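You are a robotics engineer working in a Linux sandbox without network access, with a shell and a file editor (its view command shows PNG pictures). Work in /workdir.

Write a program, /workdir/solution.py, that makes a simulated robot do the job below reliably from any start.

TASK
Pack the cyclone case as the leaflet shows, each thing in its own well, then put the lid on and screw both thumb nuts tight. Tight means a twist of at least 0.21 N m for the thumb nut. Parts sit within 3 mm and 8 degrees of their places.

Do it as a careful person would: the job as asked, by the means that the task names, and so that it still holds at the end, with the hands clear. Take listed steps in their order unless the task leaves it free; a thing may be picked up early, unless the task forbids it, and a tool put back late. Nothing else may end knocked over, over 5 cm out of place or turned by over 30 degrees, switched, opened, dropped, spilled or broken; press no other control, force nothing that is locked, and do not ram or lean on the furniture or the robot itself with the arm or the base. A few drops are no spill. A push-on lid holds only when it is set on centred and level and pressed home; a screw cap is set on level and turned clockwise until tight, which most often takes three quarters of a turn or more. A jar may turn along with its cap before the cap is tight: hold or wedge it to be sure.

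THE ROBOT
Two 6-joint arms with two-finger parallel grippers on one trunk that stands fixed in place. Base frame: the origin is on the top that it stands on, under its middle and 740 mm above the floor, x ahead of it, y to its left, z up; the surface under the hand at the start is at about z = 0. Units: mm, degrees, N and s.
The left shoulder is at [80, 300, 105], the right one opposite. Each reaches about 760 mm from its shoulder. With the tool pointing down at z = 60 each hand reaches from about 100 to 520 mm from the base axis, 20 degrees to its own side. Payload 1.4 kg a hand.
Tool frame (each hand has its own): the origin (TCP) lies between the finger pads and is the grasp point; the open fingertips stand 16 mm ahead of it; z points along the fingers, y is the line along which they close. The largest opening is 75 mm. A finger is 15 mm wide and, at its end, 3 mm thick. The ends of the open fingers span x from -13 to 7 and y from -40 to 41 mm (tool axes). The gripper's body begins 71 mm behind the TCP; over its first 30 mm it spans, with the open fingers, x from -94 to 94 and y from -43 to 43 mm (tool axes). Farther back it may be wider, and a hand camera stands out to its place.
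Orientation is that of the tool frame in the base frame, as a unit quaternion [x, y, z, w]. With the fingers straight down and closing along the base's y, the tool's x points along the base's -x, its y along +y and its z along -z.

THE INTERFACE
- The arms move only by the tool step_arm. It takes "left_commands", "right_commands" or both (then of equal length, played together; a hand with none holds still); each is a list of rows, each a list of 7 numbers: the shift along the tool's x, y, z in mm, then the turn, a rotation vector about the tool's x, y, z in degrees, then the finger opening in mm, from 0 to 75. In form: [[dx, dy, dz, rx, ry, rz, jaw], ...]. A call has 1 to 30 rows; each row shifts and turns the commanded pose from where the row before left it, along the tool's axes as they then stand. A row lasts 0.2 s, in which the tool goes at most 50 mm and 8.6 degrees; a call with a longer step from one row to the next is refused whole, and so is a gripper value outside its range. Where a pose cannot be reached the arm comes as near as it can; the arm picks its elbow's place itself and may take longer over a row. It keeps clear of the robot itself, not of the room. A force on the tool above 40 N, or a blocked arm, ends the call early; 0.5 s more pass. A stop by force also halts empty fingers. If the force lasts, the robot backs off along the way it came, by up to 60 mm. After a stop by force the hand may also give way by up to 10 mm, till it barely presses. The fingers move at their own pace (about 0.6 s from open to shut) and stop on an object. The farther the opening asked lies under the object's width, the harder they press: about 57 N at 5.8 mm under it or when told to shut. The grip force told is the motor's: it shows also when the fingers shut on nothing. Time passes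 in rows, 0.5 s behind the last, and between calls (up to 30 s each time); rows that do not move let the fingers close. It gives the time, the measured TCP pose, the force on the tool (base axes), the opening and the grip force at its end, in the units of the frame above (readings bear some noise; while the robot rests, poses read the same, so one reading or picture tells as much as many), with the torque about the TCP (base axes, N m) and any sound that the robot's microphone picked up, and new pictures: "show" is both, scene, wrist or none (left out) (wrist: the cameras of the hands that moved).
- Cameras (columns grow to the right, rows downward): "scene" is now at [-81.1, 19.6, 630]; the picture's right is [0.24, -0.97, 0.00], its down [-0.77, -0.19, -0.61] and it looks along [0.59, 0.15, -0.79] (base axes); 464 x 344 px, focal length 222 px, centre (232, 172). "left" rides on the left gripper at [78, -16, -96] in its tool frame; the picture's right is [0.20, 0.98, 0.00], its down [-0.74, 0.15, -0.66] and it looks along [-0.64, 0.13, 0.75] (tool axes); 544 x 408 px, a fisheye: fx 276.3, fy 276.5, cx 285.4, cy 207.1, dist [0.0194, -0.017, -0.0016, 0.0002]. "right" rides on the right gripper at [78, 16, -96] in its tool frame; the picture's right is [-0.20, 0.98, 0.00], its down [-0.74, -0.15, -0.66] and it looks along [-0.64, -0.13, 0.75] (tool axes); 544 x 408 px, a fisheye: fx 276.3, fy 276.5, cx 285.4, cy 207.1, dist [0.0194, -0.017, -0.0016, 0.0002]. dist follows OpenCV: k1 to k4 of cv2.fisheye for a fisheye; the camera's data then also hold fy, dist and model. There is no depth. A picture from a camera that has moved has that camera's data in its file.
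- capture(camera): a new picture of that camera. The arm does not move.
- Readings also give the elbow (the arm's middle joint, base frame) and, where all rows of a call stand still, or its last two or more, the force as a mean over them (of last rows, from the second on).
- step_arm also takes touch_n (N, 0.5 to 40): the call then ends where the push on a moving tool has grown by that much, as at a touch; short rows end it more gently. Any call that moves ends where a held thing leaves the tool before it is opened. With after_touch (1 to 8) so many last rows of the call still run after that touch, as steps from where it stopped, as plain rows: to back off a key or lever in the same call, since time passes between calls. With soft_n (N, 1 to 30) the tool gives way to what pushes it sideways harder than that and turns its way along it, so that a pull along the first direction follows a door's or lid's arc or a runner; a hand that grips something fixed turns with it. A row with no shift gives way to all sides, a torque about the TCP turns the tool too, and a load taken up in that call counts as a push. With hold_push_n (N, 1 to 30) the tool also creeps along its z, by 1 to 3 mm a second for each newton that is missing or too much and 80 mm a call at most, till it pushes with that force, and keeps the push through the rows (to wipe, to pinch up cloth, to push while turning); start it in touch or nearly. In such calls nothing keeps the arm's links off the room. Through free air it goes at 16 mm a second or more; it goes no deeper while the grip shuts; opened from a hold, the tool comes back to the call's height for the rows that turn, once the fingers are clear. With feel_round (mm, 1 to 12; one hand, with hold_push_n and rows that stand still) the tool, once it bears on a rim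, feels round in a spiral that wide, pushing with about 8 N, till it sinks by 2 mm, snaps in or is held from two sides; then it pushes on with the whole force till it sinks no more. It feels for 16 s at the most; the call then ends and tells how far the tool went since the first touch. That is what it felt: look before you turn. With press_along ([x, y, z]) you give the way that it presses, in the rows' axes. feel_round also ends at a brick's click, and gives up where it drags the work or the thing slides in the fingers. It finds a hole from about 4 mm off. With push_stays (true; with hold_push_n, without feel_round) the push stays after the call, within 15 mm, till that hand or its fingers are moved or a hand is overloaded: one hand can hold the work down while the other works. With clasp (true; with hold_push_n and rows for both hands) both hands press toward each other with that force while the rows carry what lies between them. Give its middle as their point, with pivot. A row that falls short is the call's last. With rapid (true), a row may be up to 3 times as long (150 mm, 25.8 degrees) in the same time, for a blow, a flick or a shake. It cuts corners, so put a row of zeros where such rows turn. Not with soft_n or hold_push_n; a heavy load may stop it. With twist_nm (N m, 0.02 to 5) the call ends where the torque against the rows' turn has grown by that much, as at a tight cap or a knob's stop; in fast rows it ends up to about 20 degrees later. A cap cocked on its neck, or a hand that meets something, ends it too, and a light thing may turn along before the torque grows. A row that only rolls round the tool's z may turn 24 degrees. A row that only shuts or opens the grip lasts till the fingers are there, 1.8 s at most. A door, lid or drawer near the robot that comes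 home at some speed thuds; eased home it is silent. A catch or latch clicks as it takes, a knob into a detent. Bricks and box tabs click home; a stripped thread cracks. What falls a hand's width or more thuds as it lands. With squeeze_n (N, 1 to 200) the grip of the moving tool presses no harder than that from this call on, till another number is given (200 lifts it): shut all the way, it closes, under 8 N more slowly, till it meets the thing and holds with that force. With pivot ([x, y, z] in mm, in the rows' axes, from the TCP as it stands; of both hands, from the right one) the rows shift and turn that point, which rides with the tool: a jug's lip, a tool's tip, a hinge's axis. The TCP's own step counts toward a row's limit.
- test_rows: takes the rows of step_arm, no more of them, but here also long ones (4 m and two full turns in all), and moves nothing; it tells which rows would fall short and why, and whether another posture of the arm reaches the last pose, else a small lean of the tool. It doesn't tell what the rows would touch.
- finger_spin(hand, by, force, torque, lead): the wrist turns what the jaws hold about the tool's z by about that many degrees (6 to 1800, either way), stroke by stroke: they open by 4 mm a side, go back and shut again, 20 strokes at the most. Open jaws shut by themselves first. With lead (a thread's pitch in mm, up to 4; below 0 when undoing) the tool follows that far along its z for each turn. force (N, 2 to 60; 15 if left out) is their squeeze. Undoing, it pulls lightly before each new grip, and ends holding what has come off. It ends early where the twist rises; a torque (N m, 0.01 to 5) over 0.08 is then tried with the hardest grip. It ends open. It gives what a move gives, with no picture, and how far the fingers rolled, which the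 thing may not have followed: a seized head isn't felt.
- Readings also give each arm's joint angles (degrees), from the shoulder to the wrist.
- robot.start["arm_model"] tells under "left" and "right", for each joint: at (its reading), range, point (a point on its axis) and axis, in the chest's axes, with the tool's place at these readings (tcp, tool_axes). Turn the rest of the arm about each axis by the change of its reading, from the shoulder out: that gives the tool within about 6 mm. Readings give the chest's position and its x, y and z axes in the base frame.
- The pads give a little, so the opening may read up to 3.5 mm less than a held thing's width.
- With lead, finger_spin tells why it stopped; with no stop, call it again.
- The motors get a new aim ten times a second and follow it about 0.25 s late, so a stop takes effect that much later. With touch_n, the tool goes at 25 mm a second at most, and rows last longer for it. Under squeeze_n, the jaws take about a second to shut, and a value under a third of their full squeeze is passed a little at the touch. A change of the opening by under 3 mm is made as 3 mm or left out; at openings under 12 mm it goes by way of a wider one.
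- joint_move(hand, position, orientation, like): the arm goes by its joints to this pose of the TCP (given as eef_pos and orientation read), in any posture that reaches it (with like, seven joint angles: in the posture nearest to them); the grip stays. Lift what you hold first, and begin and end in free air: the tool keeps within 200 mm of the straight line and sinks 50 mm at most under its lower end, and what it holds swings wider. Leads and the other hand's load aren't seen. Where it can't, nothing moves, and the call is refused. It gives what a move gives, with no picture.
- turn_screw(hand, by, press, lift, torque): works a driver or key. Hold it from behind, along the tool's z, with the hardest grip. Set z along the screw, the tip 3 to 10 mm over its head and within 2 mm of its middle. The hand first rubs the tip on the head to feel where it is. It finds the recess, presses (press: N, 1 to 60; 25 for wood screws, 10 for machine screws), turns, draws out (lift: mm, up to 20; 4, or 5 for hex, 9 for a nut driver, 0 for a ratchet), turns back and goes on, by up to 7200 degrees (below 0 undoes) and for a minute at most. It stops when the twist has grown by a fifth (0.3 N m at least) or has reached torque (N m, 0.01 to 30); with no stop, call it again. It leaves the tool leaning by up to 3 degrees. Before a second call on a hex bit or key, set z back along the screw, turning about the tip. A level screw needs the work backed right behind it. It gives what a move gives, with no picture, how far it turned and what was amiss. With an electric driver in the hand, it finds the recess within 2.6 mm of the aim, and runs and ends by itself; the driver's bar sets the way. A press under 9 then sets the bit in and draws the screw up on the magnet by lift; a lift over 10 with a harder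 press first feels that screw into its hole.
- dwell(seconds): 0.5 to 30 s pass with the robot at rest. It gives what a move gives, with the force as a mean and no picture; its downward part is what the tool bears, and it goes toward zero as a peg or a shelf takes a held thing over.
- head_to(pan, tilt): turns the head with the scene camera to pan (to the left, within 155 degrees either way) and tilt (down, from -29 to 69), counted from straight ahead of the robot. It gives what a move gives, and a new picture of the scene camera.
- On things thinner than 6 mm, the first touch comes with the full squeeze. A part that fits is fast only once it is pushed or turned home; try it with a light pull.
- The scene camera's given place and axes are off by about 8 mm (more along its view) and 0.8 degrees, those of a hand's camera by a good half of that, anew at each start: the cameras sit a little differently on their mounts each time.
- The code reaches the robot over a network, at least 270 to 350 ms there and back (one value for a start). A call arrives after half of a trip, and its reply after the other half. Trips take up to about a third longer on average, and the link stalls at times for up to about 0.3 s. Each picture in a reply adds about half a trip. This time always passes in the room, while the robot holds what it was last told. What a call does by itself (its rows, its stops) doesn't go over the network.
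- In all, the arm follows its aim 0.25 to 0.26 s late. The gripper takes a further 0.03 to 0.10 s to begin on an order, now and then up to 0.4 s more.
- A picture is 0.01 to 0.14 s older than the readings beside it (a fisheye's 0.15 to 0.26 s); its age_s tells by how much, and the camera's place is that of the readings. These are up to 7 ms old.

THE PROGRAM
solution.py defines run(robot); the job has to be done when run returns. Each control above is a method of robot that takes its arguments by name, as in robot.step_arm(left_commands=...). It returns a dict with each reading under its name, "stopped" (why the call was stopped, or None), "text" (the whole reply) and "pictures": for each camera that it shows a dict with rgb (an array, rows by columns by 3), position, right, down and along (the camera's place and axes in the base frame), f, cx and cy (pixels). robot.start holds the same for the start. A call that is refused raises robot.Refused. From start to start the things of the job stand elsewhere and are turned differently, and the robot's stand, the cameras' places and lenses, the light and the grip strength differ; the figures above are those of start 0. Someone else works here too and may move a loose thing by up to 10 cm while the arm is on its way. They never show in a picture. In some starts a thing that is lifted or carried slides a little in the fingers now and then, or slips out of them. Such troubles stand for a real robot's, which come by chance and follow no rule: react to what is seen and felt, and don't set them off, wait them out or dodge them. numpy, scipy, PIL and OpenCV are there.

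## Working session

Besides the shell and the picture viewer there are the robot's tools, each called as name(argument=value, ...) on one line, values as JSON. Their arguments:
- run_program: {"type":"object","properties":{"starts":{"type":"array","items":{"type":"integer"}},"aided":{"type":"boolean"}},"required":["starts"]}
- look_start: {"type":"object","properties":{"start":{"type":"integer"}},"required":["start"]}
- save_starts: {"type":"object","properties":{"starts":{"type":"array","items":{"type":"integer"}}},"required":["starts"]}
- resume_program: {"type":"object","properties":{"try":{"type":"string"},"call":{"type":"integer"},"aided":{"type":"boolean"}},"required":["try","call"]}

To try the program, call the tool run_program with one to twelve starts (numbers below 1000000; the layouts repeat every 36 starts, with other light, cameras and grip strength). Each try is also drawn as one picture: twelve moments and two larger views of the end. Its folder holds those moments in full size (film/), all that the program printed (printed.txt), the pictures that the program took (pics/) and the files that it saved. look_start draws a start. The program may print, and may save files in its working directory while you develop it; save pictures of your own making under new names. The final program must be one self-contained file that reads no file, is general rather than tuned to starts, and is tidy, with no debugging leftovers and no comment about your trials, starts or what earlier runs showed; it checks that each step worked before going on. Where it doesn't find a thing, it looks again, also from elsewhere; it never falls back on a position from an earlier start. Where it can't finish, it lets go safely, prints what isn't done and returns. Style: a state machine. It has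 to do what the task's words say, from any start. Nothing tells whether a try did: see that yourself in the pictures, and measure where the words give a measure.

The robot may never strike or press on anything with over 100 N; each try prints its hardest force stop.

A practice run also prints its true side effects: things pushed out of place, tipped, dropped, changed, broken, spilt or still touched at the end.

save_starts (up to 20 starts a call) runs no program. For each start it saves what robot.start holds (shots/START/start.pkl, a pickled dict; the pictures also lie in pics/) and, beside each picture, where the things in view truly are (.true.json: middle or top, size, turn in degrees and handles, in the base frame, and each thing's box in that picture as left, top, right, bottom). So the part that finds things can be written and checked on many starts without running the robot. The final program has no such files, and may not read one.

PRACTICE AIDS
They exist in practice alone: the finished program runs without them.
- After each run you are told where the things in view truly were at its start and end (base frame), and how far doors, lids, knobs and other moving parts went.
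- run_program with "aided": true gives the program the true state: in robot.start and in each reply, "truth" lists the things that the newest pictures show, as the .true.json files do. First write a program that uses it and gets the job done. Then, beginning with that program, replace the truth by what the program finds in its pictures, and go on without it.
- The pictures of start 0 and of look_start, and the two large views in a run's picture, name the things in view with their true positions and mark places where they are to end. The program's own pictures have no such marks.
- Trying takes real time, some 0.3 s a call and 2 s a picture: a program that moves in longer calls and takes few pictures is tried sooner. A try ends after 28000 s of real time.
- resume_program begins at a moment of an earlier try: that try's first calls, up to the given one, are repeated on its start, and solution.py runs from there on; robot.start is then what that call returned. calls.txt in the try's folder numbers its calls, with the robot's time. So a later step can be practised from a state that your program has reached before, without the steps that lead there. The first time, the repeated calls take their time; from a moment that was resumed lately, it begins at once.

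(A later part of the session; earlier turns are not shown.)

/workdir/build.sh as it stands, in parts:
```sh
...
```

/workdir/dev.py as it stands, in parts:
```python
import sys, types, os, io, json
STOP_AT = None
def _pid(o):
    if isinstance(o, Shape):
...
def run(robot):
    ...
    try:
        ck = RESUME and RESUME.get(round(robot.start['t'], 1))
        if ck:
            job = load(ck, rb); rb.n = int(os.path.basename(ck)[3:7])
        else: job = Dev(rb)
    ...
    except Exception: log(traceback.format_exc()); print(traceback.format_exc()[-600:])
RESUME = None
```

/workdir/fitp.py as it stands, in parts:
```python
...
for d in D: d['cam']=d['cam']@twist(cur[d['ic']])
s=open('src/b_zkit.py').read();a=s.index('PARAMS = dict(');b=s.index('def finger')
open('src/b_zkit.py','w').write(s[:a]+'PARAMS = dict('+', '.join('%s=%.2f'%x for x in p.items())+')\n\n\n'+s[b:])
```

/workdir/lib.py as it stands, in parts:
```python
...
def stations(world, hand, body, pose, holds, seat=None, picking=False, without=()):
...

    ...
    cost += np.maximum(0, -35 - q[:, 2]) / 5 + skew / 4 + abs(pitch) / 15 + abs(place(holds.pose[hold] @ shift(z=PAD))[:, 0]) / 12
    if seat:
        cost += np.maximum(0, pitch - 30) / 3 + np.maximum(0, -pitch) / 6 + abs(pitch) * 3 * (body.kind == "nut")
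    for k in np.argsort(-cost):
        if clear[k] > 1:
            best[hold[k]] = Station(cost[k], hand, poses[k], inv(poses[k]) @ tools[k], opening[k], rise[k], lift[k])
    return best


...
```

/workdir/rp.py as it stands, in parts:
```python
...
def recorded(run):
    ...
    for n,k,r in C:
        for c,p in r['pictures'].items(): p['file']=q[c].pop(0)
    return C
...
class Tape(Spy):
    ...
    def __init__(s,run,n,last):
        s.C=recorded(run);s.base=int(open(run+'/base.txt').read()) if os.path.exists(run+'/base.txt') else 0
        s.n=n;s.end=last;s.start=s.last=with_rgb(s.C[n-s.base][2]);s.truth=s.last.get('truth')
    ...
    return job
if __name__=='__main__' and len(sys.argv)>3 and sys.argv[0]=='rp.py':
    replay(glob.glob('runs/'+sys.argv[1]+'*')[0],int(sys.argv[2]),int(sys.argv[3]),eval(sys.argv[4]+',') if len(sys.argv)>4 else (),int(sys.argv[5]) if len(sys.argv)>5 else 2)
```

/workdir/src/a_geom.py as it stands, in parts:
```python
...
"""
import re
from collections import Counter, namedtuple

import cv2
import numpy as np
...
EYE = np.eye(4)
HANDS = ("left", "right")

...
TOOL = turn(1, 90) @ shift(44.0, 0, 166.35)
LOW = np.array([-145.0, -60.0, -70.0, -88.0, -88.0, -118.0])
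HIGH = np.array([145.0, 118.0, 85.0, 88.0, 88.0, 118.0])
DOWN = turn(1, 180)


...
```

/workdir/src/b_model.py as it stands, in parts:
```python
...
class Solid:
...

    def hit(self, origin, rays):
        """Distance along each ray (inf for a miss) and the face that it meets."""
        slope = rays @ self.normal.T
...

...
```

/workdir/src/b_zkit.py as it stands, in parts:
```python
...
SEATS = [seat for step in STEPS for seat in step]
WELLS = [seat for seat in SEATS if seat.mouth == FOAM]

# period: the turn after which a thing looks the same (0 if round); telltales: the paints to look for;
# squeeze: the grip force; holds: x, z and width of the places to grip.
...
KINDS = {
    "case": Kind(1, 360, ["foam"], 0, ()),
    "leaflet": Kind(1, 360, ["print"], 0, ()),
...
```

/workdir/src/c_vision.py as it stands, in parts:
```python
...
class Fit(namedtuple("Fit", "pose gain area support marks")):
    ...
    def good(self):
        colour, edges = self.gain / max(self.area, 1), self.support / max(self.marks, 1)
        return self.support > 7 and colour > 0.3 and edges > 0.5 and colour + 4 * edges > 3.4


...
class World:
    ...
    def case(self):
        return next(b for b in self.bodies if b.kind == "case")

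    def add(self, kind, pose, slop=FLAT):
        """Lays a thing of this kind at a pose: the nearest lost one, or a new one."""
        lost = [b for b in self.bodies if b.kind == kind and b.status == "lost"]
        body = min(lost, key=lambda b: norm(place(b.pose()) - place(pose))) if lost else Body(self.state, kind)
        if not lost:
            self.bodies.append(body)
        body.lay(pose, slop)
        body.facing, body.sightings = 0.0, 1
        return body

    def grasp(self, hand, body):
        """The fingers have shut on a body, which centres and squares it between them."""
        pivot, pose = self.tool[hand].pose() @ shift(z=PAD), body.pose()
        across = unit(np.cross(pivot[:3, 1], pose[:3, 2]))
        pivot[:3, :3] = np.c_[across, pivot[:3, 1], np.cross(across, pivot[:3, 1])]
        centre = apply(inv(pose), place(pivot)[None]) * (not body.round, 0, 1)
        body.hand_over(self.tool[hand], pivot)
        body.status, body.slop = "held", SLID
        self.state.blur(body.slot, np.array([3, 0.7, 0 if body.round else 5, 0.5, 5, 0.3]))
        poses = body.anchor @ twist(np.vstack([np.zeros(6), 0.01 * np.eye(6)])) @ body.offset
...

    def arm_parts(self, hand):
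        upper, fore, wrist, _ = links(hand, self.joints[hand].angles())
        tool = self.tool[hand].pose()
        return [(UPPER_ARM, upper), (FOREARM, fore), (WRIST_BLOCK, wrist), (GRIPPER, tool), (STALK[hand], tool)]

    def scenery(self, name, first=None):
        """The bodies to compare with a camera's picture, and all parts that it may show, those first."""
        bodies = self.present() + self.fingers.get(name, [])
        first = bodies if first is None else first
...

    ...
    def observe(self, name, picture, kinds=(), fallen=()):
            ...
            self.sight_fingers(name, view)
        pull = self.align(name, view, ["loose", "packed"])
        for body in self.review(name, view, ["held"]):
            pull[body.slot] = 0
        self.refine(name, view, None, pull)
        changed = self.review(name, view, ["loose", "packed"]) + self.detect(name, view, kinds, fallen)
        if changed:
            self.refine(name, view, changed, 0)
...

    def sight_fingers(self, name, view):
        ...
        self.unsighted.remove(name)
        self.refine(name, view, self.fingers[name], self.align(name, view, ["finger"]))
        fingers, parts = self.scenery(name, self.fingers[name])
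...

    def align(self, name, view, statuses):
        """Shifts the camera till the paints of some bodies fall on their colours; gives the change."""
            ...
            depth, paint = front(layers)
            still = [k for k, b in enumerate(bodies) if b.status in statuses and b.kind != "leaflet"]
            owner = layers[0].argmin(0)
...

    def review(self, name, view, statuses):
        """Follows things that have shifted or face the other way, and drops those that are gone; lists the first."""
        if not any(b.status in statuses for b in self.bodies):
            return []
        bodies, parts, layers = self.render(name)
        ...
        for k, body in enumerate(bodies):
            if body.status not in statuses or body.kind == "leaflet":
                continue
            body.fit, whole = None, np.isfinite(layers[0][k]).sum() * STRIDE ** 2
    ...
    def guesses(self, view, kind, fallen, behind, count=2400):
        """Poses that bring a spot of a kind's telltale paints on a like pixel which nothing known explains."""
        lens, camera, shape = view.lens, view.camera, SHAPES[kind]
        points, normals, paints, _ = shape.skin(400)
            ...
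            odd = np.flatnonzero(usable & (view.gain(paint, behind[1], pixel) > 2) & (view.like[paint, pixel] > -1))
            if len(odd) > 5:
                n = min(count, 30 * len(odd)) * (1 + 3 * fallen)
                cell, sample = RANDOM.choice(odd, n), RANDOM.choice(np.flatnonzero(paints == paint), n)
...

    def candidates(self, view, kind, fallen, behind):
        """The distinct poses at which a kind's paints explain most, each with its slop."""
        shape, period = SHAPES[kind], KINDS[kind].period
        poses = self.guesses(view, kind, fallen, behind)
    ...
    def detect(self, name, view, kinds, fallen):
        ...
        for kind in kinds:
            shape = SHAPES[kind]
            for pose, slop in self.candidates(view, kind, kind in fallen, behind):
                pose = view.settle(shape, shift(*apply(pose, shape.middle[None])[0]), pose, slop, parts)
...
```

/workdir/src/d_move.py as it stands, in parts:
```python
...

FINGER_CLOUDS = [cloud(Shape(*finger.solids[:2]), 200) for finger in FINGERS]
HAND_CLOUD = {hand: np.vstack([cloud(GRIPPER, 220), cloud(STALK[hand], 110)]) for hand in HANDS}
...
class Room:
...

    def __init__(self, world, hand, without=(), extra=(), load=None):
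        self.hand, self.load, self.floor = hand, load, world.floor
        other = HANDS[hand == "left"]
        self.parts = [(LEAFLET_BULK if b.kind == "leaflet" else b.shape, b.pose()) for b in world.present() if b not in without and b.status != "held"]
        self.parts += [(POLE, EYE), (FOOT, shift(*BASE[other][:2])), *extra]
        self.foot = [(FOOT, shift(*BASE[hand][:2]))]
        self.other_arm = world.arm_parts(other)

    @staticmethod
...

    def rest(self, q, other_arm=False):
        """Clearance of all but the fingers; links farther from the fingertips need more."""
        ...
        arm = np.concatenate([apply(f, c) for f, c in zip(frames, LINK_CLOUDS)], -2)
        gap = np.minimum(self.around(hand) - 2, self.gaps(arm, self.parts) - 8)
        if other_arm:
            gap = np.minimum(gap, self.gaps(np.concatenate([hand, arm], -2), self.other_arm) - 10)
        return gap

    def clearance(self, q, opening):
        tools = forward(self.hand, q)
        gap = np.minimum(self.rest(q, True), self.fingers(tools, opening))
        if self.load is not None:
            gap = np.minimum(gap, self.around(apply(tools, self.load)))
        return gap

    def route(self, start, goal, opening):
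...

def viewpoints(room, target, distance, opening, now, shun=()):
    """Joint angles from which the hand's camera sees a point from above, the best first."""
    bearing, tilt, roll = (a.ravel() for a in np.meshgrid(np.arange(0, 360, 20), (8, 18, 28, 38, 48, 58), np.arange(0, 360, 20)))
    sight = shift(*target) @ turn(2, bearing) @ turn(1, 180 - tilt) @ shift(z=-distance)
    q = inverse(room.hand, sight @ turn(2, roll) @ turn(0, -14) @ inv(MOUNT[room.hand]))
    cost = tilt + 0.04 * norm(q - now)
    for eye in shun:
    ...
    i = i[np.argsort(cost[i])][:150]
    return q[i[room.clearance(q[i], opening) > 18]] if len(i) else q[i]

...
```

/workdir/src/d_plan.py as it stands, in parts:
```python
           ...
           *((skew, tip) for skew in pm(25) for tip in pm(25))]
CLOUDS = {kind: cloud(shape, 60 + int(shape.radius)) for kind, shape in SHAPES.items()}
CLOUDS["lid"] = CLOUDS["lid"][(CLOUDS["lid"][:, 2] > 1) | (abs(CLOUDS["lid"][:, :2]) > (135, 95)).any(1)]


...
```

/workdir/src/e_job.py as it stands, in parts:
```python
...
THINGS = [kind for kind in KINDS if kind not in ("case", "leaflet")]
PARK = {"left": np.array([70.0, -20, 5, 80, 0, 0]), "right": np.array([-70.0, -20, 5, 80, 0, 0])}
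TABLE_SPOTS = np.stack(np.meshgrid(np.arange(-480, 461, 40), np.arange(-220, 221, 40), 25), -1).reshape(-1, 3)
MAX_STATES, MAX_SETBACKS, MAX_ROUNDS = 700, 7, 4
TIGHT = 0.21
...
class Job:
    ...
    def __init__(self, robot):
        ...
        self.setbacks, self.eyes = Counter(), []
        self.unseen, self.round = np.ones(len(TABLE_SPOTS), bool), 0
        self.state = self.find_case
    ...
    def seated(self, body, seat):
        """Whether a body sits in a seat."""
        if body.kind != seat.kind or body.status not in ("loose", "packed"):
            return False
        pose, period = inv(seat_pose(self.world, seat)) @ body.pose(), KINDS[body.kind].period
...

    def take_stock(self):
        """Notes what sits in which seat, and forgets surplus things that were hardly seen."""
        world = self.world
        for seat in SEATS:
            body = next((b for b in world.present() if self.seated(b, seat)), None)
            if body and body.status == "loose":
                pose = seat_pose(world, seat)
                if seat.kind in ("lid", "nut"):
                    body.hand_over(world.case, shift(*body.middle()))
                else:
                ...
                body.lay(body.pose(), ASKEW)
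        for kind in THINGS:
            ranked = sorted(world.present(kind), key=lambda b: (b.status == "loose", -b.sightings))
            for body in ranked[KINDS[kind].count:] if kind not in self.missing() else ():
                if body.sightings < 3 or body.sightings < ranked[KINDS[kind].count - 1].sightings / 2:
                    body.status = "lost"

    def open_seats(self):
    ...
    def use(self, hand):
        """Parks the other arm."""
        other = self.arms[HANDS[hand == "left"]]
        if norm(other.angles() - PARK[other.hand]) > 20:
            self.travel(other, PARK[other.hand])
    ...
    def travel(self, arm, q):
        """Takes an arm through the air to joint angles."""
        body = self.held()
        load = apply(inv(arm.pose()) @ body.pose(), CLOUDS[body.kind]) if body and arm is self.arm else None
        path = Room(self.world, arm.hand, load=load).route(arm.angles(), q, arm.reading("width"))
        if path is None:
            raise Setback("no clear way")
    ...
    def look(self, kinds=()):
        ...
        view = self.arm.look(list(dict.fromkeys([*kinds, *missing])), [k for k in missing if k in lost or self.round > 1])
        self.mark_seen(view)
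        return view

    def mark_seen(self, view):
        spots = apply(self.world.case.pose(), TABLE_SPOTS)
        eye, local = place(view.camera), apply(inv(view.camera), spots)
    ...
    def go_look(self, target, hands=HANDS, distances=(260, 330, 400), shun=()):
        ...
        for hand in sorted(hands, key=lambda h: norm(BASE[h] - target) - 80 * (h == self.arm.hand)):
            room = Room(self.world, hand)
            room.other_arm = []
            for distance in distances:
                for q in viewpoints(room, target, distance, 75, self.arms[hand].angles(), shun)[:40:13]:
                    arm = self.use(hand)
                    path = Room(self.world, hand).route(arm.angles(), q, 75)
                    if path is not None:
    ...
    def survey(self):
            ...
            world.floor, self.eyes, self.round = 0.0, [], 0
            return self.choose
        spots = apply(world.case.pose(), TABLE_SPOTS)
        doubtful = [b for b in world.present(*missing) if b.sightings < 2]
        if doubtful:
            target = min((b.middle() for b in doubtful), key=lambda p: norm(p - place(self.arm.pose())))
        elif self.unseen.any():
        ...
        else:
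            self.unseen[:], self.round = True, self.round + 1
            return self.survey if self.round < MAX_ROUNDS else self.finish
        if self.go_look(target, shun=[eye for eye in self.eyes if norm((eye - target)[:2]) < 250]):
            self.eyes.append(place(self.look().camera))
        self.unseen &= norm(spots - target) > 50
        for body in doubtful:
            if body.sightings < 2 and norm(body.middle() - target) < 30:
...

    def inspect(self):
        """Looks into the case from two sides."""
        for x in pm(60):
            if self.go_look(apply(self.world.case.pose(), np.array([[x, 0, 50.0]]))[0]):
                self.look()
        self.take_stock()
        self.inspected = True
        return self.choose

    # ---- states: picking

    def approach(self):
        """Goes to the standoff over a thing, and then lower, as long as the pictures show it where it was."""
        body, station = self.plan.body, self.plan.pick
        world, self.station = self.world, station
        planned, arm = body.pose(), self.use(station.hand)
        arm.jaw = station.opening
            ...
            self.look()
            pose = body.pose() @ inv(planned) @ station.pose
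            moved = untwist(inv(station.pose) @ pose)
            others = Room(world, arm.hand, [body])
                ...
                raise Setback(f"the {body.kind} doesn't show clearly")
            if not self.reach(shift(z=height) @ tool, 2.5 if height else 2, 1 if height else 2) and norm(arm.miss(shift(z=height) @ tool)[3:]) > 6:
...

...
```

```bash
cd /workdir; cp -r src old/src_ctx5 2>/dev/null; python - <<'E'
import re
def sub(f,a,b,n=1):
    s=open(f).read(); assert s.count(a)>=1,(f,a); open(f,'w').write(s.replace(a,b) if n==0 else s.replace(a,b,n))
sub('src/a_geom.py','import re\nfrom collections import Counter, namedtuple\n','from collections import Counter, namedtuple\nfrom copy import copy\n')
sub('src/a_geom.py','LOW = np.array([-145.0,','LOW = np.array([-108.0,')
sub('src/a_geom.py','HIGH = np.array([145.0,','HIGH = np.array([108.0,')
sub('src/a_geom.py','DOWN = turn(1, 180)\n','PARK = {"left": np.array([70.0, -20, 5, 80, 0, 0]), "right": np.array([-70.0, -20, 5, 80, 0, 0])}\n')
sub('src/e_job.py','PARK = {"left": np.array([70.0, -20, 5, 80, 0, 0]), "right": np.array([-70.0, -20, 5, 80, 0, 0])}\n','')
sub('src/b_model.py','''    def hit(self, origin, rays):
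        """Distance along each ray (inf''','''    def moved(self, T):
        other = copy(self)
        other.points, other.ends, other.triangles = (apply(T, a) for a in (self.points, self.ends, self.triangles))
        other.middle, other.normal = apply(T, self.middle[None])[0], self.normal @ T[:3, :3].T
        other.offset = self.offset - other.normal @ place(T)
        return other

    def hit(self, origin, rays):
        """Distance along each ray (inf''')
f='src/c_vision.py'
sub(f,'edges > 0.5 and colour','edges > 0.4 and colour')
sub(f,'''        return next(b for b in self.bodies if b.kind == "case")
''','''        return next(b for b in self.bodies if b.kind == "case")

    def shape_of(self, kind):
        return next((b.shape for b in self.bodies if b.kind == kind), SHAPES[kind])

    def pack(self, body, pose):
        """Makes a body a part of the case, at a pose in it."""
        body.put(self.case, self.case.pose() @ pose, self.case.pose() @ pose, FIXED)
        body.status = "packed"
        self.shape_case()

    def unpack(self, body):
        body.lay(body.pose(), ASKEW)
        self.shape_case()

    def shape_case(self):
        packed = [b for b in self.bodies if b.status == "packed"]
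        covered = WELL_KINDS * any(b.kind == "lid" for b in packed)
        self.case.shape = Shape(*SHAPES["case"].solids,
                                *(solid.moved(b.anchor) for b in packed if b.kind not in covered for solid in b.shape.solids))
''')
sub(f,'''    def arm_parts(self, hand):
        upper, fore, wrist, _ = links(hand, self.joints[hand].angles())
        tool = self.tool[hand].pose()
''','''    def arm_parts(self, hand, parked=False):
        upper, fore, wrist, tool = links(hand, PARK[hand] if parked else self.joints[hand].angles())
''')
sub(f,'bodies = self.present() + self.fingers.get(name, [])','bodies = [b for b in self.present() if b.status != "packed"] + self.fingers.get(name, [])')
sub(f,'''        pull = self.align(name, view, ["loose", "packed"])
        for body in self.review(name, view, ["held"]):
''','''        pull = self.align(name, view, "loose")
        for body in self.review(name, view, [b for b in self.present() if b.parent is camera.parent and b.status == "held"]):
''')
sub(f,'''        changed = self.review(name, view, ["loose", "packed"]) + self.detect(name, view, kinds, fallen)
''','''        changed = self.review(name, view, [b for b in self.present() if b.status == "loose" and b.kind != "leaflet"])
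        changed += self.detect(name, view, kinds, fallen)
''')
sub(f,'self.align(name, view, ["finger"])','self.align(name, view, "finger")')
sub(f,'def align(self, name, view, statuses):','def align(self, name, view, status):')
sub(f,'if b.status in statuses and b.kind != "leaflet"]','if b.status == status and b.kind != "leaflet"]')
sub(f,'''    def review(self, name, view, statuses):''','''    def review(self, name, view, chosen):''')
sub(f,'''        if not any(b.status in statuses for b in self.bodies):
            return []''','''        if not chosen:
            return []''')
sub(f,'''            if body.status not in statuses or body.kind == "leaflet":
                continue''','''            if body not in chosen:
                continue''')
sub(f,'lens, camera, shape = view.lens, view.camera, SHAPES[kind]','lens, camera, shape = view.lens, view.camera, self.shape_of(kind)')
sub(f,'            if len(odd) > 5:\n','            if len(odd) > 5 and paint in paints:\n')
sub(f,'shape, period = SHAPES[kind], KINDS[kind].period','shape, period = self.shape_of(kind), KINDS[kind].period')
sub(f,'''            shape = SHAPES[kind]
            for pose, slop in self.cand''','''            shape = self.shape_of(kind)
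            for pose, slop in self.cand''')
sub(f,'''            shape = SHAPES[kind]
            fit = view.rate''','''            shape = self.shape_of(kind)
            fit = view.rate''')
sub('src/b_zkit.py','WELLS = [seat for seat in SEATS if seat.mouth == FOAM]\n','WELLS = [seat for seat in SEATS if seat.mouth == FOAM]\nWELL_KINDS = [seat.kind for seat in WELLS]\n')
sub('src/b_zkit.py','Kind(1, 360, ["foam"], 0, ())','Kind(1, 360, ["foam", "orange"], 0, ())')
f='src/d_move.py'
sub(f,'''    def __init__(self, world, hand, without=(), extra=(), load=None):
        self.hand, self.load, self.floor = hand, load, world.floor
        other = HANDS[hand == "left"]
        self.parts = [(LEAFLET_BULK if b.kind == "leaflet" else b.shape, b.pose()) for b in world.present() if b not in without and b.status != "held"]
        self.parts += [(POLE, EYE), (FOOT, shift(*BASE[other][:2])), *extra]
        self.foot = [(FOOT, shift(*BASE[hand][:2]))]
        self.other_arm = world.arm_parts(other)
''','''    def __init__(self, world, hand, without=(), extra=(), parked=True):
        self.hand, self.floor, tool, other = hand, world.floor, world.tool[hand], HANDS[hand == "left"]
        self.parts = [(LEAFLET_BULK if b.kind == "leaflet" else SHAPES[b.kind], b.pose())
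                      for b in world.present() if b not in without and b.parent is not tool]
        self.parts += [(POLE, EYE), (FOOT, shift(*BASE[other][:2])), *extra]
        self.foot = [(FOOT, shift(*BASE[hand][:2]))]
        self.other_arm = world.arm_parts(other, parked)
        self.loads = [apply(inv(tool.pose()) @ b.pose(), CLOUDS[b.kind]) for b in world.present() if b.parent is tool]
''')
sub(f,'''    def rest(self, q, other_arm=False):''','''    def rest(self, q):''')
sub(f,'''        gap = np.minimum(self.around(hand) - 2, self.gaps(arm, self.parts) - 8)
        if other_arm:
            gap = np.minimum(gap, self.gaps(np.concatenate([hand, arm], -2), self.other_arm) - 10)
        return gap
''','''        return np.min([self.around(hand) - 2, self.gaps(arm, self.parts) - 8,
                       self.gaps(np.concatenate([hand, arm], -2), self.other_arm) - 5,
                       self.gaps(apply(inv(frames[0]), hand), [(UPPER_ARM, EYE)]) + 10], 0)
''')
sub(f,'''        gap = np.minimum(self.rest(q, True), self.fingers(tools, opening))
        if self.load is not None:
            gap = np.minimum(gap, self.around(apply(tools, self.load)))
        return gap
''','''        return np.min([self.rest(q), self.fingers(tools, opening), *(self.around(apply(tools, load)) for load in self.loads)], 0)
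''')
sub('src/d_plan.py','''CLOUDS = {kind: cloud(shape, 60 + int(shape.radius)) for kind, shape in SHAPES.items()}
CLOUDS["lid"] = CLOUDS["lid"][(CLOUDS["lid"][:, 2] > 1) | (abs(CLOUDS["lid"][:, :2]) > (135, 95)).any(1)]
''','')
sub(f,'''FINGER_CLOUDS = [''','''CLOUDS = {kind: cloud(shape, 60 + int(shape.radius)) for kind, shape in SHAPES.items()}
CLOUDS["lid"] = np.vstack([CLOUDS["lid"], *(np.linspace(a, b, 20) for a, b in SHAPES["lid"].solids[0].ends if a[2] + b[2] < 1)])
FINGER_CLOUDS = [''')
f='src/e_job.py'
sub(f,'''        body = self.held()
        load = apply(inv(arm.pose()) @ body.pose(), CLOUDS[body.kind]) if body and arm is self.arm else None
        path = Room(self.world, arm.hand, load=load).route(arm.angles(), q, arm.reading("width"))
''','''        path = Room(self.world, arm.hand, parked=False).route(arm.angles(), q, arm.reading("width"))
''')
sub(f,'''            room = Room(self.world, hand)
            room.other_arm = []
''','''            room = Room(self.world, hand)
''')
sub(f,'path = Room(self.world, hand).route(arm.angles(), q, 75)','path = Room(self.world, hand, parked=False).route(arm.angles(), q, 75)')
E
grep -n "DOWN" src/*.py | head; cat tplan.py | head -50
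```

```text
from dv import *
import sys,collections
ns=sys.argv[1:] or sorted((n for n in os.listdir('shots') if os.path.exists(f'shots/{n}/start.pkl')),key=int)
for n in ns:
    s=pickle.load(open(f'shots/{n}/start.pkl','rb'));w=World(s);t0=time.time();w.floor=0
    th={(t['name'],tuple(t['centre'])):t for c in('scene','left','right') for t in json.load(open(f'shots/{n}/pics/000_{c}.true.json'))['things']}
    lay_truth(w,th.values());C=w.case.pose();rng=np.random.default_rng(int(n))
    w.add('lid',C@shift(-380,-110)@turn(2,rng.uniform(0,360)))
    for x in(250,330): w.add('nut',C@shift(x,175))
    out=[]
    for step in STEPS:
        todo=list(step);tries=0
        while todo and tries<12:
            tries+=1;B=[b for b in w.present(*[t.kind for t in todo]) if b.status=='loose']
            if not B: break
            p=plan_step(w,B,todo,collections.Counter())
            if not p: out.append('FAIL:'+','.join(b.kind+str(b.middle()[:2].round()) for b in B));break
            p.body.lay(seat_pose(w,p.seat) if p.seat else p.goal)
            if not p.seat or p.cost>20: out.append('%s%s%d/%d%s'%(p.body.kind[:3],p.pick.hand[0].upper(),between((p.pick.pose@p.pick.hold)[:3,2],-Z).round(),p.cost,'' if p.seat else '*'))
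            if p.seat: p.body.status='packed';todo.remove(p.seat)
        if tries==12: out.append('LOOP')
    print(n,'%.0fs'%(time.time()-t0),' '.join(out),flush=True)
```

```bash
cd /workdir; python - <<'E'
def sub(f,a,b,n=1):
    s=open(f).read(); assert s.count(a)>=1,(f,a); open(f,'w').write(s.replace(a,b) if n==0 else s.replace(a,b,n))
def between(f,a,b,new):
    s=open(f).read(); i=s.index(a); j=s.index(b,i); open(f,'w').write(s[:i]+new+s[j:])
f='src/c_vision.py'
sub(f,'''        changed = self.review(name, view, [b for b in self.present() if b.status == "loose" and b.kind != "leaflet"])
        changed += self.detect(name, view, kinds, fallen)
''','''        loose = [b for b in self.present() if b.status == "loose" and b.kind != "leaflet"]
        changed = self.review(name, view, loose)
        changed += self.detect(name, view, sorted({*kinds, *(b.kind for b in loose if b.status == "lost")}), fallen)
''')
f='src/d_move.py'
sub(f,'''def viewpoints(room, target, distance, opening, now, shun=()):
    """Joint angles from which the hand's camera sees a point from above, the best first."""
    bearing, tilt, roll = (a.ravel() for a in np.meshgrid(np.arange(0, 360, 20), (8, 18, 28, 38, 48, 58), np.arange(0, 360, 20)))''',
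'''def viewpoints(room, target, distance, now, shun=(), slant=0):
    """Joint angles from which the hand's camera sees a point at about some slant from above, the best first."""
    bearing, tilt, roll = (a.ravel() for a in np.meshgrid(np.arange(0, 360, 20), np.arange(8, 70, 10), np.arange(0, 360, 20)))''')
sub(f,'cost = tilt + 0.04','cost = abs(tilt - slant) + 0.04')
sub(f,'room.clearance(q[i], opening) > 18]]','room.clearance(q[i], 75) > 18]]')
f='src/e_job.py'
sub(f,'MAX_STATES, MAX_SETBACKS, MAX_ROUNDS = 700, 7, 4','MAX_STATES, MAX_SETBACKS, MAX_ROUNDS, MAX_LOOKS = 500, 7, 3, 60')
between(f,'    def take_stock(self):','        for kind in THINGS:\n            ranked','''    def take_stock(self):
        """Notes what sits in which seat, and forgets surplus things that were hardly seen."""
        world = self.world
        for seat in SEATS:
            body = next((b for b in world.present() if b.status == "loose" and self.seated(b, seat)), None)
            if body and seat not in self.packed:
                world.pack(body, shift(seat.x, seat.y, seat.z))
                self.packed[seat] = body
''')
sub(f,'''        if body.kind != seat.kind or body.status not in ("loose", "packed"):
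''','''        if body.kind != seat.kind or body.status != "loose":
''')
sub(f,'if b.status == "loose" and self.seated(b, seat))','if self.seated(b, seat))')
sub(f,'viewpoints(room, target, distance, 75, self.arms[hand].angles(), shun)','viewpoints(room, target, distance, self.arms[hand].angles(), shun)')
sub(f,'''self.unseen, self.round = np.ones(len(TABLE_SPOTS), bool), 0''','''self.unseen, self.round, self.watcher = np.ones(len(TABLE_SPOTS), bool), 0, None''')
between(f,'''            self.unseen[:], self.round = True, self.round + 1''','''        for body in doubtful:''','''            self.unseen[:], self.round = True, self.round + 1
            return self.survey
        self.unseen &= norm(spots - target) > 50
        if self.go_look(target, shun=[eye for eye in self.eyes if norm((eye - target)[:2]) < 250]):
            self.eyes.append(place(self.look().camera))
''')
sub(f,'''            return self.choose
        spots = apply(world.case.pose(), TABLE_SPOTS)
''','''            return self.choose
        if self.round >= MAX_ROUNDS or len(self.eyes) >= MAX_LOOKS:
            return self.finish
        spots = apply(world.case.pose(), TABLE_SPOTS)
''')
between(f,'    def inspect(self):','    # ---- states: picking','''    def inspect(self):
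        """Looks into the case from two sides, and takes back what doesn't show in its well."""
        world, evidence = self.world, np.zeros((len(self.packed), 2))
        for x in pm(60):
            if self.go_look(apply(world.case.pose(), np.array([[x, 0, 50.0]]))[0]):
                view = self.look()
                depth = front(world.render(self.arm.hand)[2])[0]
                empty = depth, np.full(len(depth), PAINT["foam"])
                evidence += [view.match(body.shape, body.pose(), empty, 3) for body in self.packed.values()]
        gone = [seat for seat, (gain, area) in zip(self.packed, evidence) if gain < -0.3 * area - 100 and world.present("case")]
        for seat in gone:
            world.unpack(self.packed.pop(seat))
        self.inspected = not gone
        return self.choose

''')
sub(f,'2.5 if height else 2, 1 if height else 2) and','4 if height else 2) and')
sub(f,'''        goals = [(plan.seat, seat_pose(world, plan.seat))] if plan.seat else [(None, plan.goal)] * (plan.goal is not None)
''','''        goals = [(plan.seat, seat_pose(world, plan.seat))] if plan.seat and world.present("case") else []
        goals += [(None, plan.goal)] * (plan.goal is not None)
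''')
sub(f,'''                if norm(untwist(inv(hold) @ inv(body.pose()) @ arm.pose())[:3]) > 6:
                    return self.carry
                return self.fit if seat else self.set_down
''','''                if (norm(untwist(inv(hold) @ inv(body.pose()) @ arm.pose())[:3]) > 6
                        or seat and not (world.present("case") and norm(place(seat_pose(world, seat) - goal)) < 12)):
                    return self.carry
                return self.set_down if not seat else self.watch if seat.kind == "lid" else self.fit
''')
sub(f,'''    def lower(self, height,''','''    def watch(self):
        """The lid hides the case from its own hand's camera, so the other hand comes to look from the side."""
        other, middle = self.arms[HANDS[self.arm.hand == "left"]], place(self.world.case.pose())
        target = middle + 90 * unit((BASE[other.hand] - middle) * (1, 1, 0))
        room = Room(self.world, other.hand, parked=False)
        for distance in (280, 340, 400):
            for q in viewpoints(room, target, distance, other.angles(), slant=60)[:40:13]:
                if room.route(other.angles(), q, 75) is not None:
                    other.jaw = 75
                    self.travel(other, q)
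                    self.watcher = other
                    self.look()
                    return self.fit
        return self.fit

    def lower(self, height,''')
sub(f,'''        self.mark_seen(view)
        return view
''','''        self.mark_seen(view)
        if self.watcher:
            self.watcher.look()
        return view
''')
sub(f,'''        other = self.arms[HANDS[hand == "left"]]
''','''        other, self.watcher = self.arms[HANDS[hand == "left"]], None
''')
between(f,'''        pose = body.pose()
        pose = seat_pose(self.world, seat) @ self.spin''','''        self.world.state.blur(self.world.case.slot, NUDGE)''','''        if seat:
            pose = seat_pose(self.world, seat) @ self.spin
            body.lay(pose, ASKEW)
            body.put(self.world.case, pose @ shift(z=12), pose, SEATED)
        else:
            body.lay(shift(*place(body.pose())[:2]) @ turn(2, heading(body.pose()[:3, 0])))
''')
sub(f,'''        self.world.state.blur(self.world.case.slot, NUDGE)
        arm.weigh(0)''','''        self.world.state.blur(self.world.case.slot, NUDGE)
        arm.weigh(0)''')
sub('src/c_vision.py','''        body.lay(body.pose(), ASKEW)
        self.shape_case()''','''        body.status = "lost"
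        self.shape_case()''')
sub('src/a_geom.py','zzzz' if 0 else 'HANDS = ("left", "right")','HANDS = ("left", "right")')
E
./build.sh; cat > conv.py <<'E'
exec(open('rp.py').read().split("if __name__")[0])
run='runs/018_start2';rb=Tape(run,416,430);job=load(run+'/ck_0416_choose.pkl',rb)
job.watcher=None
for seat,b in job.packed.items(): job.world.pack(b,shift(seat.x,seat.y,seat.z))
dump(job,run+'/ck_0416_choose.pkl');print(rb.last['t'],len(job.packed),[(b.kind,b.status,b.middle().round()) for b in job.world.bodies if b.status!='packed'])
E
cp runs/018_start2/ck_0416_choose.pkl old/; python conv.py; rm runs/018_start2/ck_0416_inspect.pkl
cat > t.py <<'E'
exec(open('rp.py').read().split("if __name__")[0])
S={}
def hook(job,n,name,view):
    w=job.world;depth=front(w.render(name)[2])[0];empty=depth,np.full(len(depth),PAINT['foam'])
    print(n,w.case.fit and (w.case.fit.gain/w.case.fit.area,w.case.fit.support,w.case.fit.marks),[(b.kind[:3],'%.1f'%np.divide(*view.match(b.shape,b.pose(),empty,3))) for b in job.packed.values()])
replay('runs/018_start2',416,421,hook=hook)
E
python t.py
```

```text
825.2 14 [('case', 'loose', array([374.,  81.,  51.])), ('leaflet', 'loose', array([571., -83., 133.])), ('bandage', 'loose', array([251.,  61.,  39.])), ('lid', 'loose', array([599., 449.,  42.])), ('nut', 'loose', array([ 229., -185.,   10.])), ('nut', 'loose', array([ 307., -161.,   10.]))]
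[416 825] choose > inspect  cpu 0
419 (np.float64(0.35535741723877706), np.float64(547.5727378792351), 889) [('bat', '3.2'), ('bat', '3.3'), ('bat', '3.3'), ('tub', '1.4'), ('rad', '3.5'), ('tor', '3.4'), ('tin', '3.7'), ('tin', '3.8'), ('bat', '3.2'), ('can', '3.9'), ('can', '3.8'), ('can', '4.0'), ('fla', '-3.0'), ('mat', '3.7'), ('ban', '2.9')]
[419 838]    look 
421 (np.float64(0.4019883670049126), np.float64(321.8571176957123), 573) [('bat', '3.7'), ('bat', 'nan'), ('bat', 'nan'), ('tub', '2.8'), ('rad', '3.6'), ('tor', '3.7'), ('tin', '3.8'), ('tin', '3.5'), ('bat', '3.4'), ('can', '-0.5'), ('can', '3.8'), ('can', '3.6'), ('fla', '2.8'), ('mat', '3.7'), ('ban', '3.4')]
[421 841]    look 
[421 841] inspect > choose  cpu 1
[421 841] choose > approach lid left cost 23 lean 45 open 35 at [599 449 42] -> table[280 400 0] cpu 0/workdir/t.py:5: RuntimeWarning: invalid value encountered in divide
  print(n,w.case.fit and (w.case.fit.gain/w.case.fit.area,w.case.fit.support,w.case.fit.marks),[(b.kind[:3],'%.1f'%np.divide(*view.match(b.shape,b.pose(),empty,3))) for b in job.packed.values()])
```

```bash
cd /workdir; cat > col2.py <<'E'
"""python col2.py RUN...: colour samples from checkpoints that follow a picture -> col_RUN.pkl"""
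exec(open('rp.py').read().split("if __name__")[0])
for r in sys.argv[1:]:
    run=glob.glob('runs/'+r+'*')[0];C=recorded(run);S={};seen=set()
    base=int(open(run+'/base.txt').read()) if os.path.exists(run+'/base.txt') else 0
    for ck in sorted(glob.glob(run+'/ck_*')):
        n=int(os.path.basename(ck)[3:7])
        if n in seen or n<=base or n-base>=len(C) or not C[n-base][2]['pictures'] or (r=='018' and n>416): continue
        seen.add(n);job=load(ck,None);w=job.world
        for seat,b in job.packed.items(): w.pack(b,shift(seat.x,seat.y,seat.z))
        for name,p in with_rgb(C[n-base][2])['pictures'].items():
            if name=='scene': continue
            L=w.lens[name];v=View(L,p,w.camera[name])
            bodies,_,layers=w.render(name);depth,paint=front(layers);own=layers[0].argmin(0)
            code=(own*32+paint).reshape(L.rows,L.columns).astype(np.uint16)
            ok=(cv2.morphologyEx(code,cv2.MORPH_GRADIENT,np.array([[0,1,0],[1,1,1],[0,1,0]],np.uint8))==0).ravel()&L.inside(L.cells,6)&(depth<600)
            col=np.log(v.rgb.reshape(-1,3)[L.index(L.cells)[0]]/L.white+.08)
            for o in np.unique(own):
                if o>=len(bodies): continue
                m=ok&(own==o)
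                for q in np.unique(paint[m]):
                    if q<UNKNOWN: S.setdefault((list(PAINT)[q],bodies[o].kind+('+' if bodies[o].kind=='case' and len(job.packed)>6 else '')),[]).append(RANDOM.permutation(col[m&(paint==q)])[:80])
            del p['rgb']
    pickle.dump(S,open('col_%s.pkl'%r,'wb'))
E
python col2.py 018; cat > col3.py <<'E'
from dv import *
import sys
S={}
for f in ['colours.pkl']+sorted(glob.glob('col_*.pkl')):
    for k,v in pickle.load(open(f,'rb')).items(): S.setdefault(k,[]).extend(v)
def fit(c):
    mu=np.median(c,0);cov=np.full((3,3),.05)+np.eye(3)*.01;e=.2
    for _ in range(30):
        x=c-mu;p=(1-e)*np.exp(-.5*np.sum(x@np.linalg.inv(cov)*x,1))/np.sqrt(np.linalg.det(cov)*(2*np.pi)**3);r=p/(p+e*.47)
        mu=r@c/r.sum();x=c-mu;cov=(x.T*r)@x/r.sum()+1e-4*np.eye(3);e=max(1-r.mean(),.02)
    return mu,cov,e
B=np.array([[1,1,1],[1,-1,0],[0,-1,1.]]);B[0]/=3
out={}
for p in PAINT:
    ks=[k for k in S if k[0]==p and sum(map(len,S[k]))>100]
    for k in ks:
        c=np.vstack(S[k]);mu,cov,e=fit(c)
        if p in sys.argv[2:]: print('%-8s %-9s %5d'%(*k,len(c)),B@mu,np.sqrt(np.diag(B@cov@B.T)),'%.2f'%e)
    out[p]=fit(np.vstack([RANDOM.permutation(np.vstack(S[k]))[:800 if k[1][-1]=='+' else 1500] for k in ks]))
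if sys.argv[1]=='w':
  with open('src/b_colours.py','w') as f:
    f.write('# ---------------------------------------------------------------- colours\n# A colour is log(rgb / rgb of the table + 0.08).  Each paint has a mean, the lower triangle of the\n# root of its covariance, and a share of stray pixels such as print and glints.\n\nTABLE_RGB = (110, 125, 115)\nCOLOURS = {\n')
    for p,(mu,cov,e) in out.items():
        cov=cov*1.3+np.eye(3)*.015**2+np.full((3,3),.1**2)
        l=np.linalg.cholesky(cov)[np.tril_indices(3)]
        e={'table':1.0,'print':.6,'foam':.1}.get(p,min(max(e,.03),.3))
        f.write('    "%s": ((%s), (%s), %.2f),\n'%(p,', '.join('%.2f'%x for x in mu),', '.join('%.3f'%x for x in l),e))
    f.write('}\n\n\n')
E
python col3.py n foam well black steel navy white wax orange brown
```

```text
foam     case      12586 [-0.72  0.12  0.08] [0.16 0.03 0.02] 0.04
foam     case+      2857 [-0.96  0.13  0.06] [0.35 0.04 0.04] 0.02
well     case      11730 [-1.78  0.31 -0.04] [0.32 0.29 0.15] 0.04
well     case+      2223 [-1.93  0.33 -0.05] [0.27 0.27 0.13] 0.03
orange   case       7805 [-0.92  0.78 -0.56] [0.28 0.1  0.19] 0.02
orange   lid        7469 [-0.63  0.86 -0.77] [0.22 0.06 0.18] 0.02
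orange   case+      1100 [-0.58  0.79 -0.59] [0.25 0.06 0.16] 0.02
steel    case       4417 [-0.7   0.18  0.01] [0.31 0.06 0.05] 0.02
steel    battery   12909 [-0.37  0.21 -0.  ] [0.26 0.04 0.04] 0.02
steel    torch       583 [-0.32  0.04 -0.  ] [0.34 0.04 0.04] 0.02
steel    case+      2266 [-0.59  0.23 -0.04] [0.27 0.07 0.05] 0.02
black    torch      5594 [-1.25  0.14  0.03] [0.22 0.07 0.05] 0.04
black    nut        7439 [-1.29  0.13  0.02] [0.22 0.06 0.04] 0.02
black    flask       340 [-1.35 -0.19 -0.37] [0.34 0.3  0.09] 0.43
black    lid        1723 [-1.24  0.24  0.02] [0.15 0.13 0.07] 0.07
black    case+      1095 [-1.36  0.17  0.02] [0.24 0.05 0.04] 0.03
navy     battery   10476 [-1.35  0.01  0.27] [0.37 0.1  0.12] 0.02
navy     case        262 [-1.64  0.01  0.28] [0.19 0.05 0.08] 0.04
navy     case+       495 [-2.02  0.03  0.12] [0.24 0.06 0.11] 0.05
white    flask      1938 [0.13 0.15 0.02] [0.32 0.04 0.03] 0.02
white    bandage    1179 [-0.11  0.16  0.01] [0.36 0.03 0.03] 0.02
white    tube       1243 [0.02 0.16 0.  ] [0.25 0.06 0.03] 0.02
white    lid        2617 [ 0.21  0.16 -0.03] [0.24 0.02 0.02] 0.02
white    case        179 [-0.03  0.13  0.03] [0.2  0.03 0.02] 0.02
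white    case+       815 [-0.03  0.14  0.01] [0.35 0.02 0.02] 0.02
wax      candle    14988 [ 0.03  0.19 -0.06] [0.3  0.04 0.03] 0.02
wax      case+      1032 [-0.03  0.18 -0.05] [0.4  0.03 0.02] 0.02
brown    matchbox   1073 [-1.21  0.47 -0.17] [0.3  0.06 0.06] 0.02
brown    flask      1300 [-0.98  0.57 -0.25] [0.26 0.1  0.13] 0.02
brown    case+       498 [-1.08  0.53 -0.23] [0.22 0.09 0.12] 0.02
```

```bash
cd /workdir; cp src/b_colours.py old/b_colours_5.py; python col3.py w; ./build.sh; grep -E "foam|well" src/b_colours.py; python t.py 2>&1 | grep -E "^4" | cut -c1-400; cat tscene.py; (timeout 500 python tscene.py 2>&1 | tail -40)
```

```text
    "foam": ((-0.72, -0.84, -0.76), (0.303, 0.305, 0.040, 0.314, 0.038, 0.040), 0.10),
    "well": ((-1.62, -1.91, -1.94), (0.408, 0.276, 0.280, 0.228, 0.401, 0.078), 0.06),
419 (np.float64(1.1958427102062759), np.float64(618.8369939932875), 892) [('bat', '3.3'), ('bat', '3.4'), ('bat', '3.3'), ('tub', '1.7'), ('rad', '3.4'), ('tor', '2.9'), ('tin', '3.6'), ('tin', '3.8'), ('bat', '3.1'), ('can', '3.9'), ('can', '3.9'), ('can', '4.0'), ('fla', '-2.2'), ('mat', '3.3'), ('ban', '3.1')]
421 (np.float64(1.3442059011045393), np.float64(384.7580852226161), 584) [('bat', '3.5'), ('bat', 'nan'), ('bat', 'nan'), ('tub', '2.9'), ('rad', '3.4'), ('tor', '3.1'), ('tin', '3.9'), ('tin', '3.7'), ('bat', '3.4'), ('can', 'nan'), ('can', '3.9'), ('can', '3.8'), ('fla', '2.9'), ('mat', '3.5'), ('ban', '3.4')]
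from dv import *
import sys
ims=[]
for n in sys.argv[1:] or sorted((n for n in os.listdir('shots') if os.path.exists(f'shots/{n}/start.pkl')),key=int):
    s=pickle.load(open(f'shots/{n}/start.pkl','rb'));w=World(s);t0=time.time()
    th=json.load(open(f'shots/{n}/pics/000_scene.true.json'))['things'];C=tpose(th[0])
    p=s['pictures']['scene'];v=w.observe('scene',p,['case','lid'])
    w.find_leaflet('scene',v);print(untwist(inv(C)@w.present('leaflet')[0].pose())[2:5].round(),end=' ')
    c=w.present('case');l=w.present('lid')
    print(n,'%.1fs'%(time.time()-t0),untwist(inv(C)@c[0].pose())[2:5].round() if c else 'NO CASE',untwist(inv(C)@l[0].pose())[2:5].round() if l else 'no lid',flush=True)
    ims.append(overlay(w,'scene',v,1,p['rgb']))
save('o',mosaic([i[:220,100:400] for i in ims[::2]],6))
[  1.  -7. 257.] 0 0.9s [  0.  -5. -12.] no lid
[  0. -25. 274.] 2 1.4s [ 0.  3. -2.] no lid
[ -0.  -4. 285.] 3 1.5s [ 0. -3. 12.] [   7. -375.  -81.]
[  2. -47. 283.] 4 1.2s [  0. -20.   9.] no lid
[ -1. -14. 255.] 5 1.5s [  0.  -7. -10.] no lid
[ -0. -10. 275.] 6 0.8s [ -0. -11.  -1.] no lid
[  2. -15. 266.] 7 1.1s [-1. -3.  0.] no lid
[ -0.  -6. 265.] 8 1.0s [-0.  5. -6.] no lid
[  0.  13. 272.] 9 1.5s [ 0.  5. -8.] no lid
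[  1.  -9. 260.] 10 0.9s [  0.  -7. -10.] no lid
[  1. -21. 273.] 11 1.4s [ 0. -9. -6.] no lid
[  1.   0. 280.] 12 0.8s [-1. -3. 10.] no lid
[  0. -46. 276.] 13 0.8s [-0.  5. -1.] no lid
[  1.   2. 277.] 14 0.7s [-0.  7.  4.] no lid
[  0.  -9. 291.] 15 0.6s [ 0.  3. 13.] no lid
[  1. -28. 277.] 16 1.1s [  1. -23.   6.] no lid
[  1. -32. 260.] 17 0.7s [  1. -22. -13.] no lid
[  1.   3. 268.] 18 0.8s [-1. -6.  4.] no lid
[ -0. -23. 284.] 19 0.8s [-0. -8.  9.] no lid
[  1.  44. 233.] 20 0.7s [ 1. -3. -1.] no lid
[ -0.  10. 284.] 21 1.4s [-0. -4. 17.] [  65. -406. -121.]
[ -0.  -5. 274.] 22 0.8s [ 0. -4.  5.] no lid
[  1. -28. 272.] 24 1.2s [  0. -11.   1.] no lid
[ -1.  -1. 267.] 25 1.2s [-0. -2. -1.] no lid
[  2.   0. 270.] 26 1.0s [ 0. -2.  1.] no lid
[  1.   3. 266.] 27 1.3s [ 0.  4. -3.] no lid
[ -2.  54. 276.] 28 0.9s [-1. -6.  3.] no lid
[  0.  -2. 261.] 29 0.7s [ 0. -9. -8.] no lid
[ -0.  33. 286.] 30 1.5s [ 0. -3.  8.] no lid
[ -0. -14. 264.] 31 1.1s [ -0. -15.  -4.] no lid
[  0.   0. 274.] 32 1.5s [0. 1. 2.] [   3. -345.  -74.]
[ -1.   4. 274.] 33 0.8s [-0. -1. -1.] no lid
[  2. -19. 275.] 34 1.1s [ 1. -0.  1.] no lid
[  0. -26. 286.] 35 0.8s [ -0. -10.   7.] no lid
```

```bash
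cd /workdir; python - <<'E'
s=open('dev.py').read()
s=s.replace("job = load(ck, rb); rb.n = int(os.path.basename(ck)[3:7])","job = load(ck, rb); rb.n = int(os.path.basename(ck)[3:7]); open('base.txt', 'w').write(str(rb.n))")
s=s.replace("        ck = RESUME and RESUME.get(round(robot.start['t'], 1))\n","        ck = RESUME and robot.start['t'] > 1 and __import__('glob').glob('/workdir/runs/%s*/ck_%04d_%s.pkl' % RESUME)[0]\n")
s=s.replace("RESUME = None\n","")
s=s.replace("STOP_AT = None\n","STOP_AT = RESUME = None\n")
open('dev.py','w').write(s)
E
cat > x5.py <<'E'
RESUME=('018',416,'choose')
STOP_AT=lambda j: j.robot.n>520 or any(s.kind=='lid' for s in j.packed) or sum(j.setbacks.values())>8
E
./build.sh spy.py dev.py x5.py; grep -c SETBACK runs/018_start2/log.txt; awk -F'[][ ]' '$2<416 && /SETBACK/' runs/018_start2/log.txt | head -5
```

```text
36
[249 514] SETBACK approach Setback("the hand didn't get to the tin")
[279 557] SETBACK release Setback("the tin doesn't sit in its seat")
[348 694] SETBACK approach Setback("the bandage doesn't show clearly")
[395 788] SETBACK approach Setback("the bandage doesn't show clearly")
```

resume_program(try="018_start2", call=416, aided=true)

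```text
start 2: the program ran to its end; ended at 909 s after 44 calls; force stops 0; side effects: none; picture: runs/019_start2/film.png
truly, at the start (base frame, mm): cyclone case middle [368.0, 85.0, 51.0], turned -135.0 degrees; large battery middle [230.0, -293.0, 31.0], turned 99.0 degrees; large battery middle [457.0, -19.0, 31.0], turned -28.0 degrees; large battery middle [186.0, 119.0, 31.0], turned 160.0 degrees; large battery middle [144.0, -164.0, 31.0], turned -14.0 degrees; tablet tube middle [339.0, 264.0, 33.0], turned -139.0 degrees; antiseptic flask middle [688.0, 221.0, 33.0], turned -5.0 degrees; pocket radio middle [114.0, 14.0, 31.0], turned -50.0 degrees; pocket torch middle [155.0, 50.0, 15.0], turned -45.0 degrees; flat sardine tin middle [583.0, 183.0, 30.0], turned -136.0 degrees; flat sardine tin middle [230.0, -74.0, 30.0], turned -135.0 degrees; storm candle middle [528.0, 215.0, 29.0], turned -93.0 degrees; storm candle middle [465.0, 282.0, 29.0], turned -24.0 degrees; storm candle middle [403.0, 336.0, 29.0], turned 147.0 degrees; storm matchbox middle [171.0, -45.0, 27.0], turned -127.0 degrees; bandage roll middle [287.0, -89.0, 27.0], turned 44.0 degrees
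truly, at the end (base frame, mm): cyclone case middle [368.0, 85.0, 51.0], turned -135.0 degrees; orange lid middle [368.0, 85.0, 77.0], turned -135.0 degrees; thumb nut middle [228.0, -182.0, 11.0], turned -130.0 degrees; thumb nut middle [305.0, -158.0, 11.0], turned 16.0 degrees; cyclone case leaflet middle [579.0, -90.0, 133.0], turned -136.0 degrees
packed 16 tight 0 setbacks 4 calls 460
```

```bash
cd /workdir; cat runs/019_start2/log.txt | head -70; ls runs/019_start2/pics | head; ls runs/019_start2/pics | wc -l
```

```text
[416 825] choose > inspect  cpu 0
[419 837]    look 
[421 840]    look 
[421 840] inspect > choose  cpu 1
[421 840] choose > approach lid left cost 23 lean 45 open 35 at [599 449 42] -> table[280 400 0] cpu 0
[423 845]    look lid loose fit 2.4 158/165 
[424 847]    reach [0.0 -0.5 -0.2 1.3 0.5 1.0]
[425 848]    look lid loose fit 2.1 212/257 
[426 850]    reach [0.0 -0.1 -0.1 0.3 1.1 -0.0]
[426 850] approach > grip  cpu 0
[427 851] grip > lift 13.8 cpu 0
[429 854]    look lid held fit 2.4 218/274 
[429 854] lift > carry  cpu 0
[431 858]    look lid held fit 2.5 228/271 
[431 858] carry > set_down  cpu 0
[433 862] set_down > release  cpu 0
[436 866]    look lid loose fit 2.5 156/162 
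[436 866] release > choose  cpu 0
[436 866] choose > approach lid left cost 10 lean 0 open 35 at [281 399 42] -> (0, 0) cpu 0
[438 870]    look lid loose fit 2.5 213/229 
[439 872]    reach [-0.1 -0.2 0.1 1.6 0.4 2.4]
[440 873]    look lid loose fit 2.6 254/274 
[441 875]    reach [-0.1 -0.0 -0.0 -0.1 -0.9 -1.0]
[441 875] approach > grip  cpu 0
[442 876] grip > lift 13.8 cpu 0
[444 879]    look lid held fit 2.6 235/263 
[444 879] lift > carry  cpu 0
[446 886]    look lid held fit 3.1 236/271 
[446 886] carry > watch  cpu 0
[449 893]    look lid held fit 3.1 238/270 
[449 893] watch > fit  cpu 1
[450 896]    lower 57 foot [-1.6 -2.5 55.7] tilt 0.4 F [-2 1 -4]
[452 898]    look lid held fit 3.0 237/269 
[454 901]    lower 55 foot [-0.9 0.0 55.7] tilt 0.0 F [3 -4 -1]
[455 902]    lower 38 foot [-0.4 0.6 39.6] tilt 0.2 F [4 -3 -1]
[455 902] fit > sink  cpu 1
[456 903]    lower 33 foot [-1.3 0.4 34.7] tilt 0.2 F [4 -3 -1]
[456 903] sink > release  cpu 0
[460 908]    look lid loose fit 3.1 43/71 
[460 908] release > choose  cpu 1
[460 908] choose > approach nut right cost 8 lean 0 open 53 at [229 -184 10] -> (122.0, 0) cpu 1
468_right.json
468_right.png
471_left.json
471_left.png
473_left.json
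473_left.png
475_left.json
475_left.png
477_left.json
477_left.png
36
```

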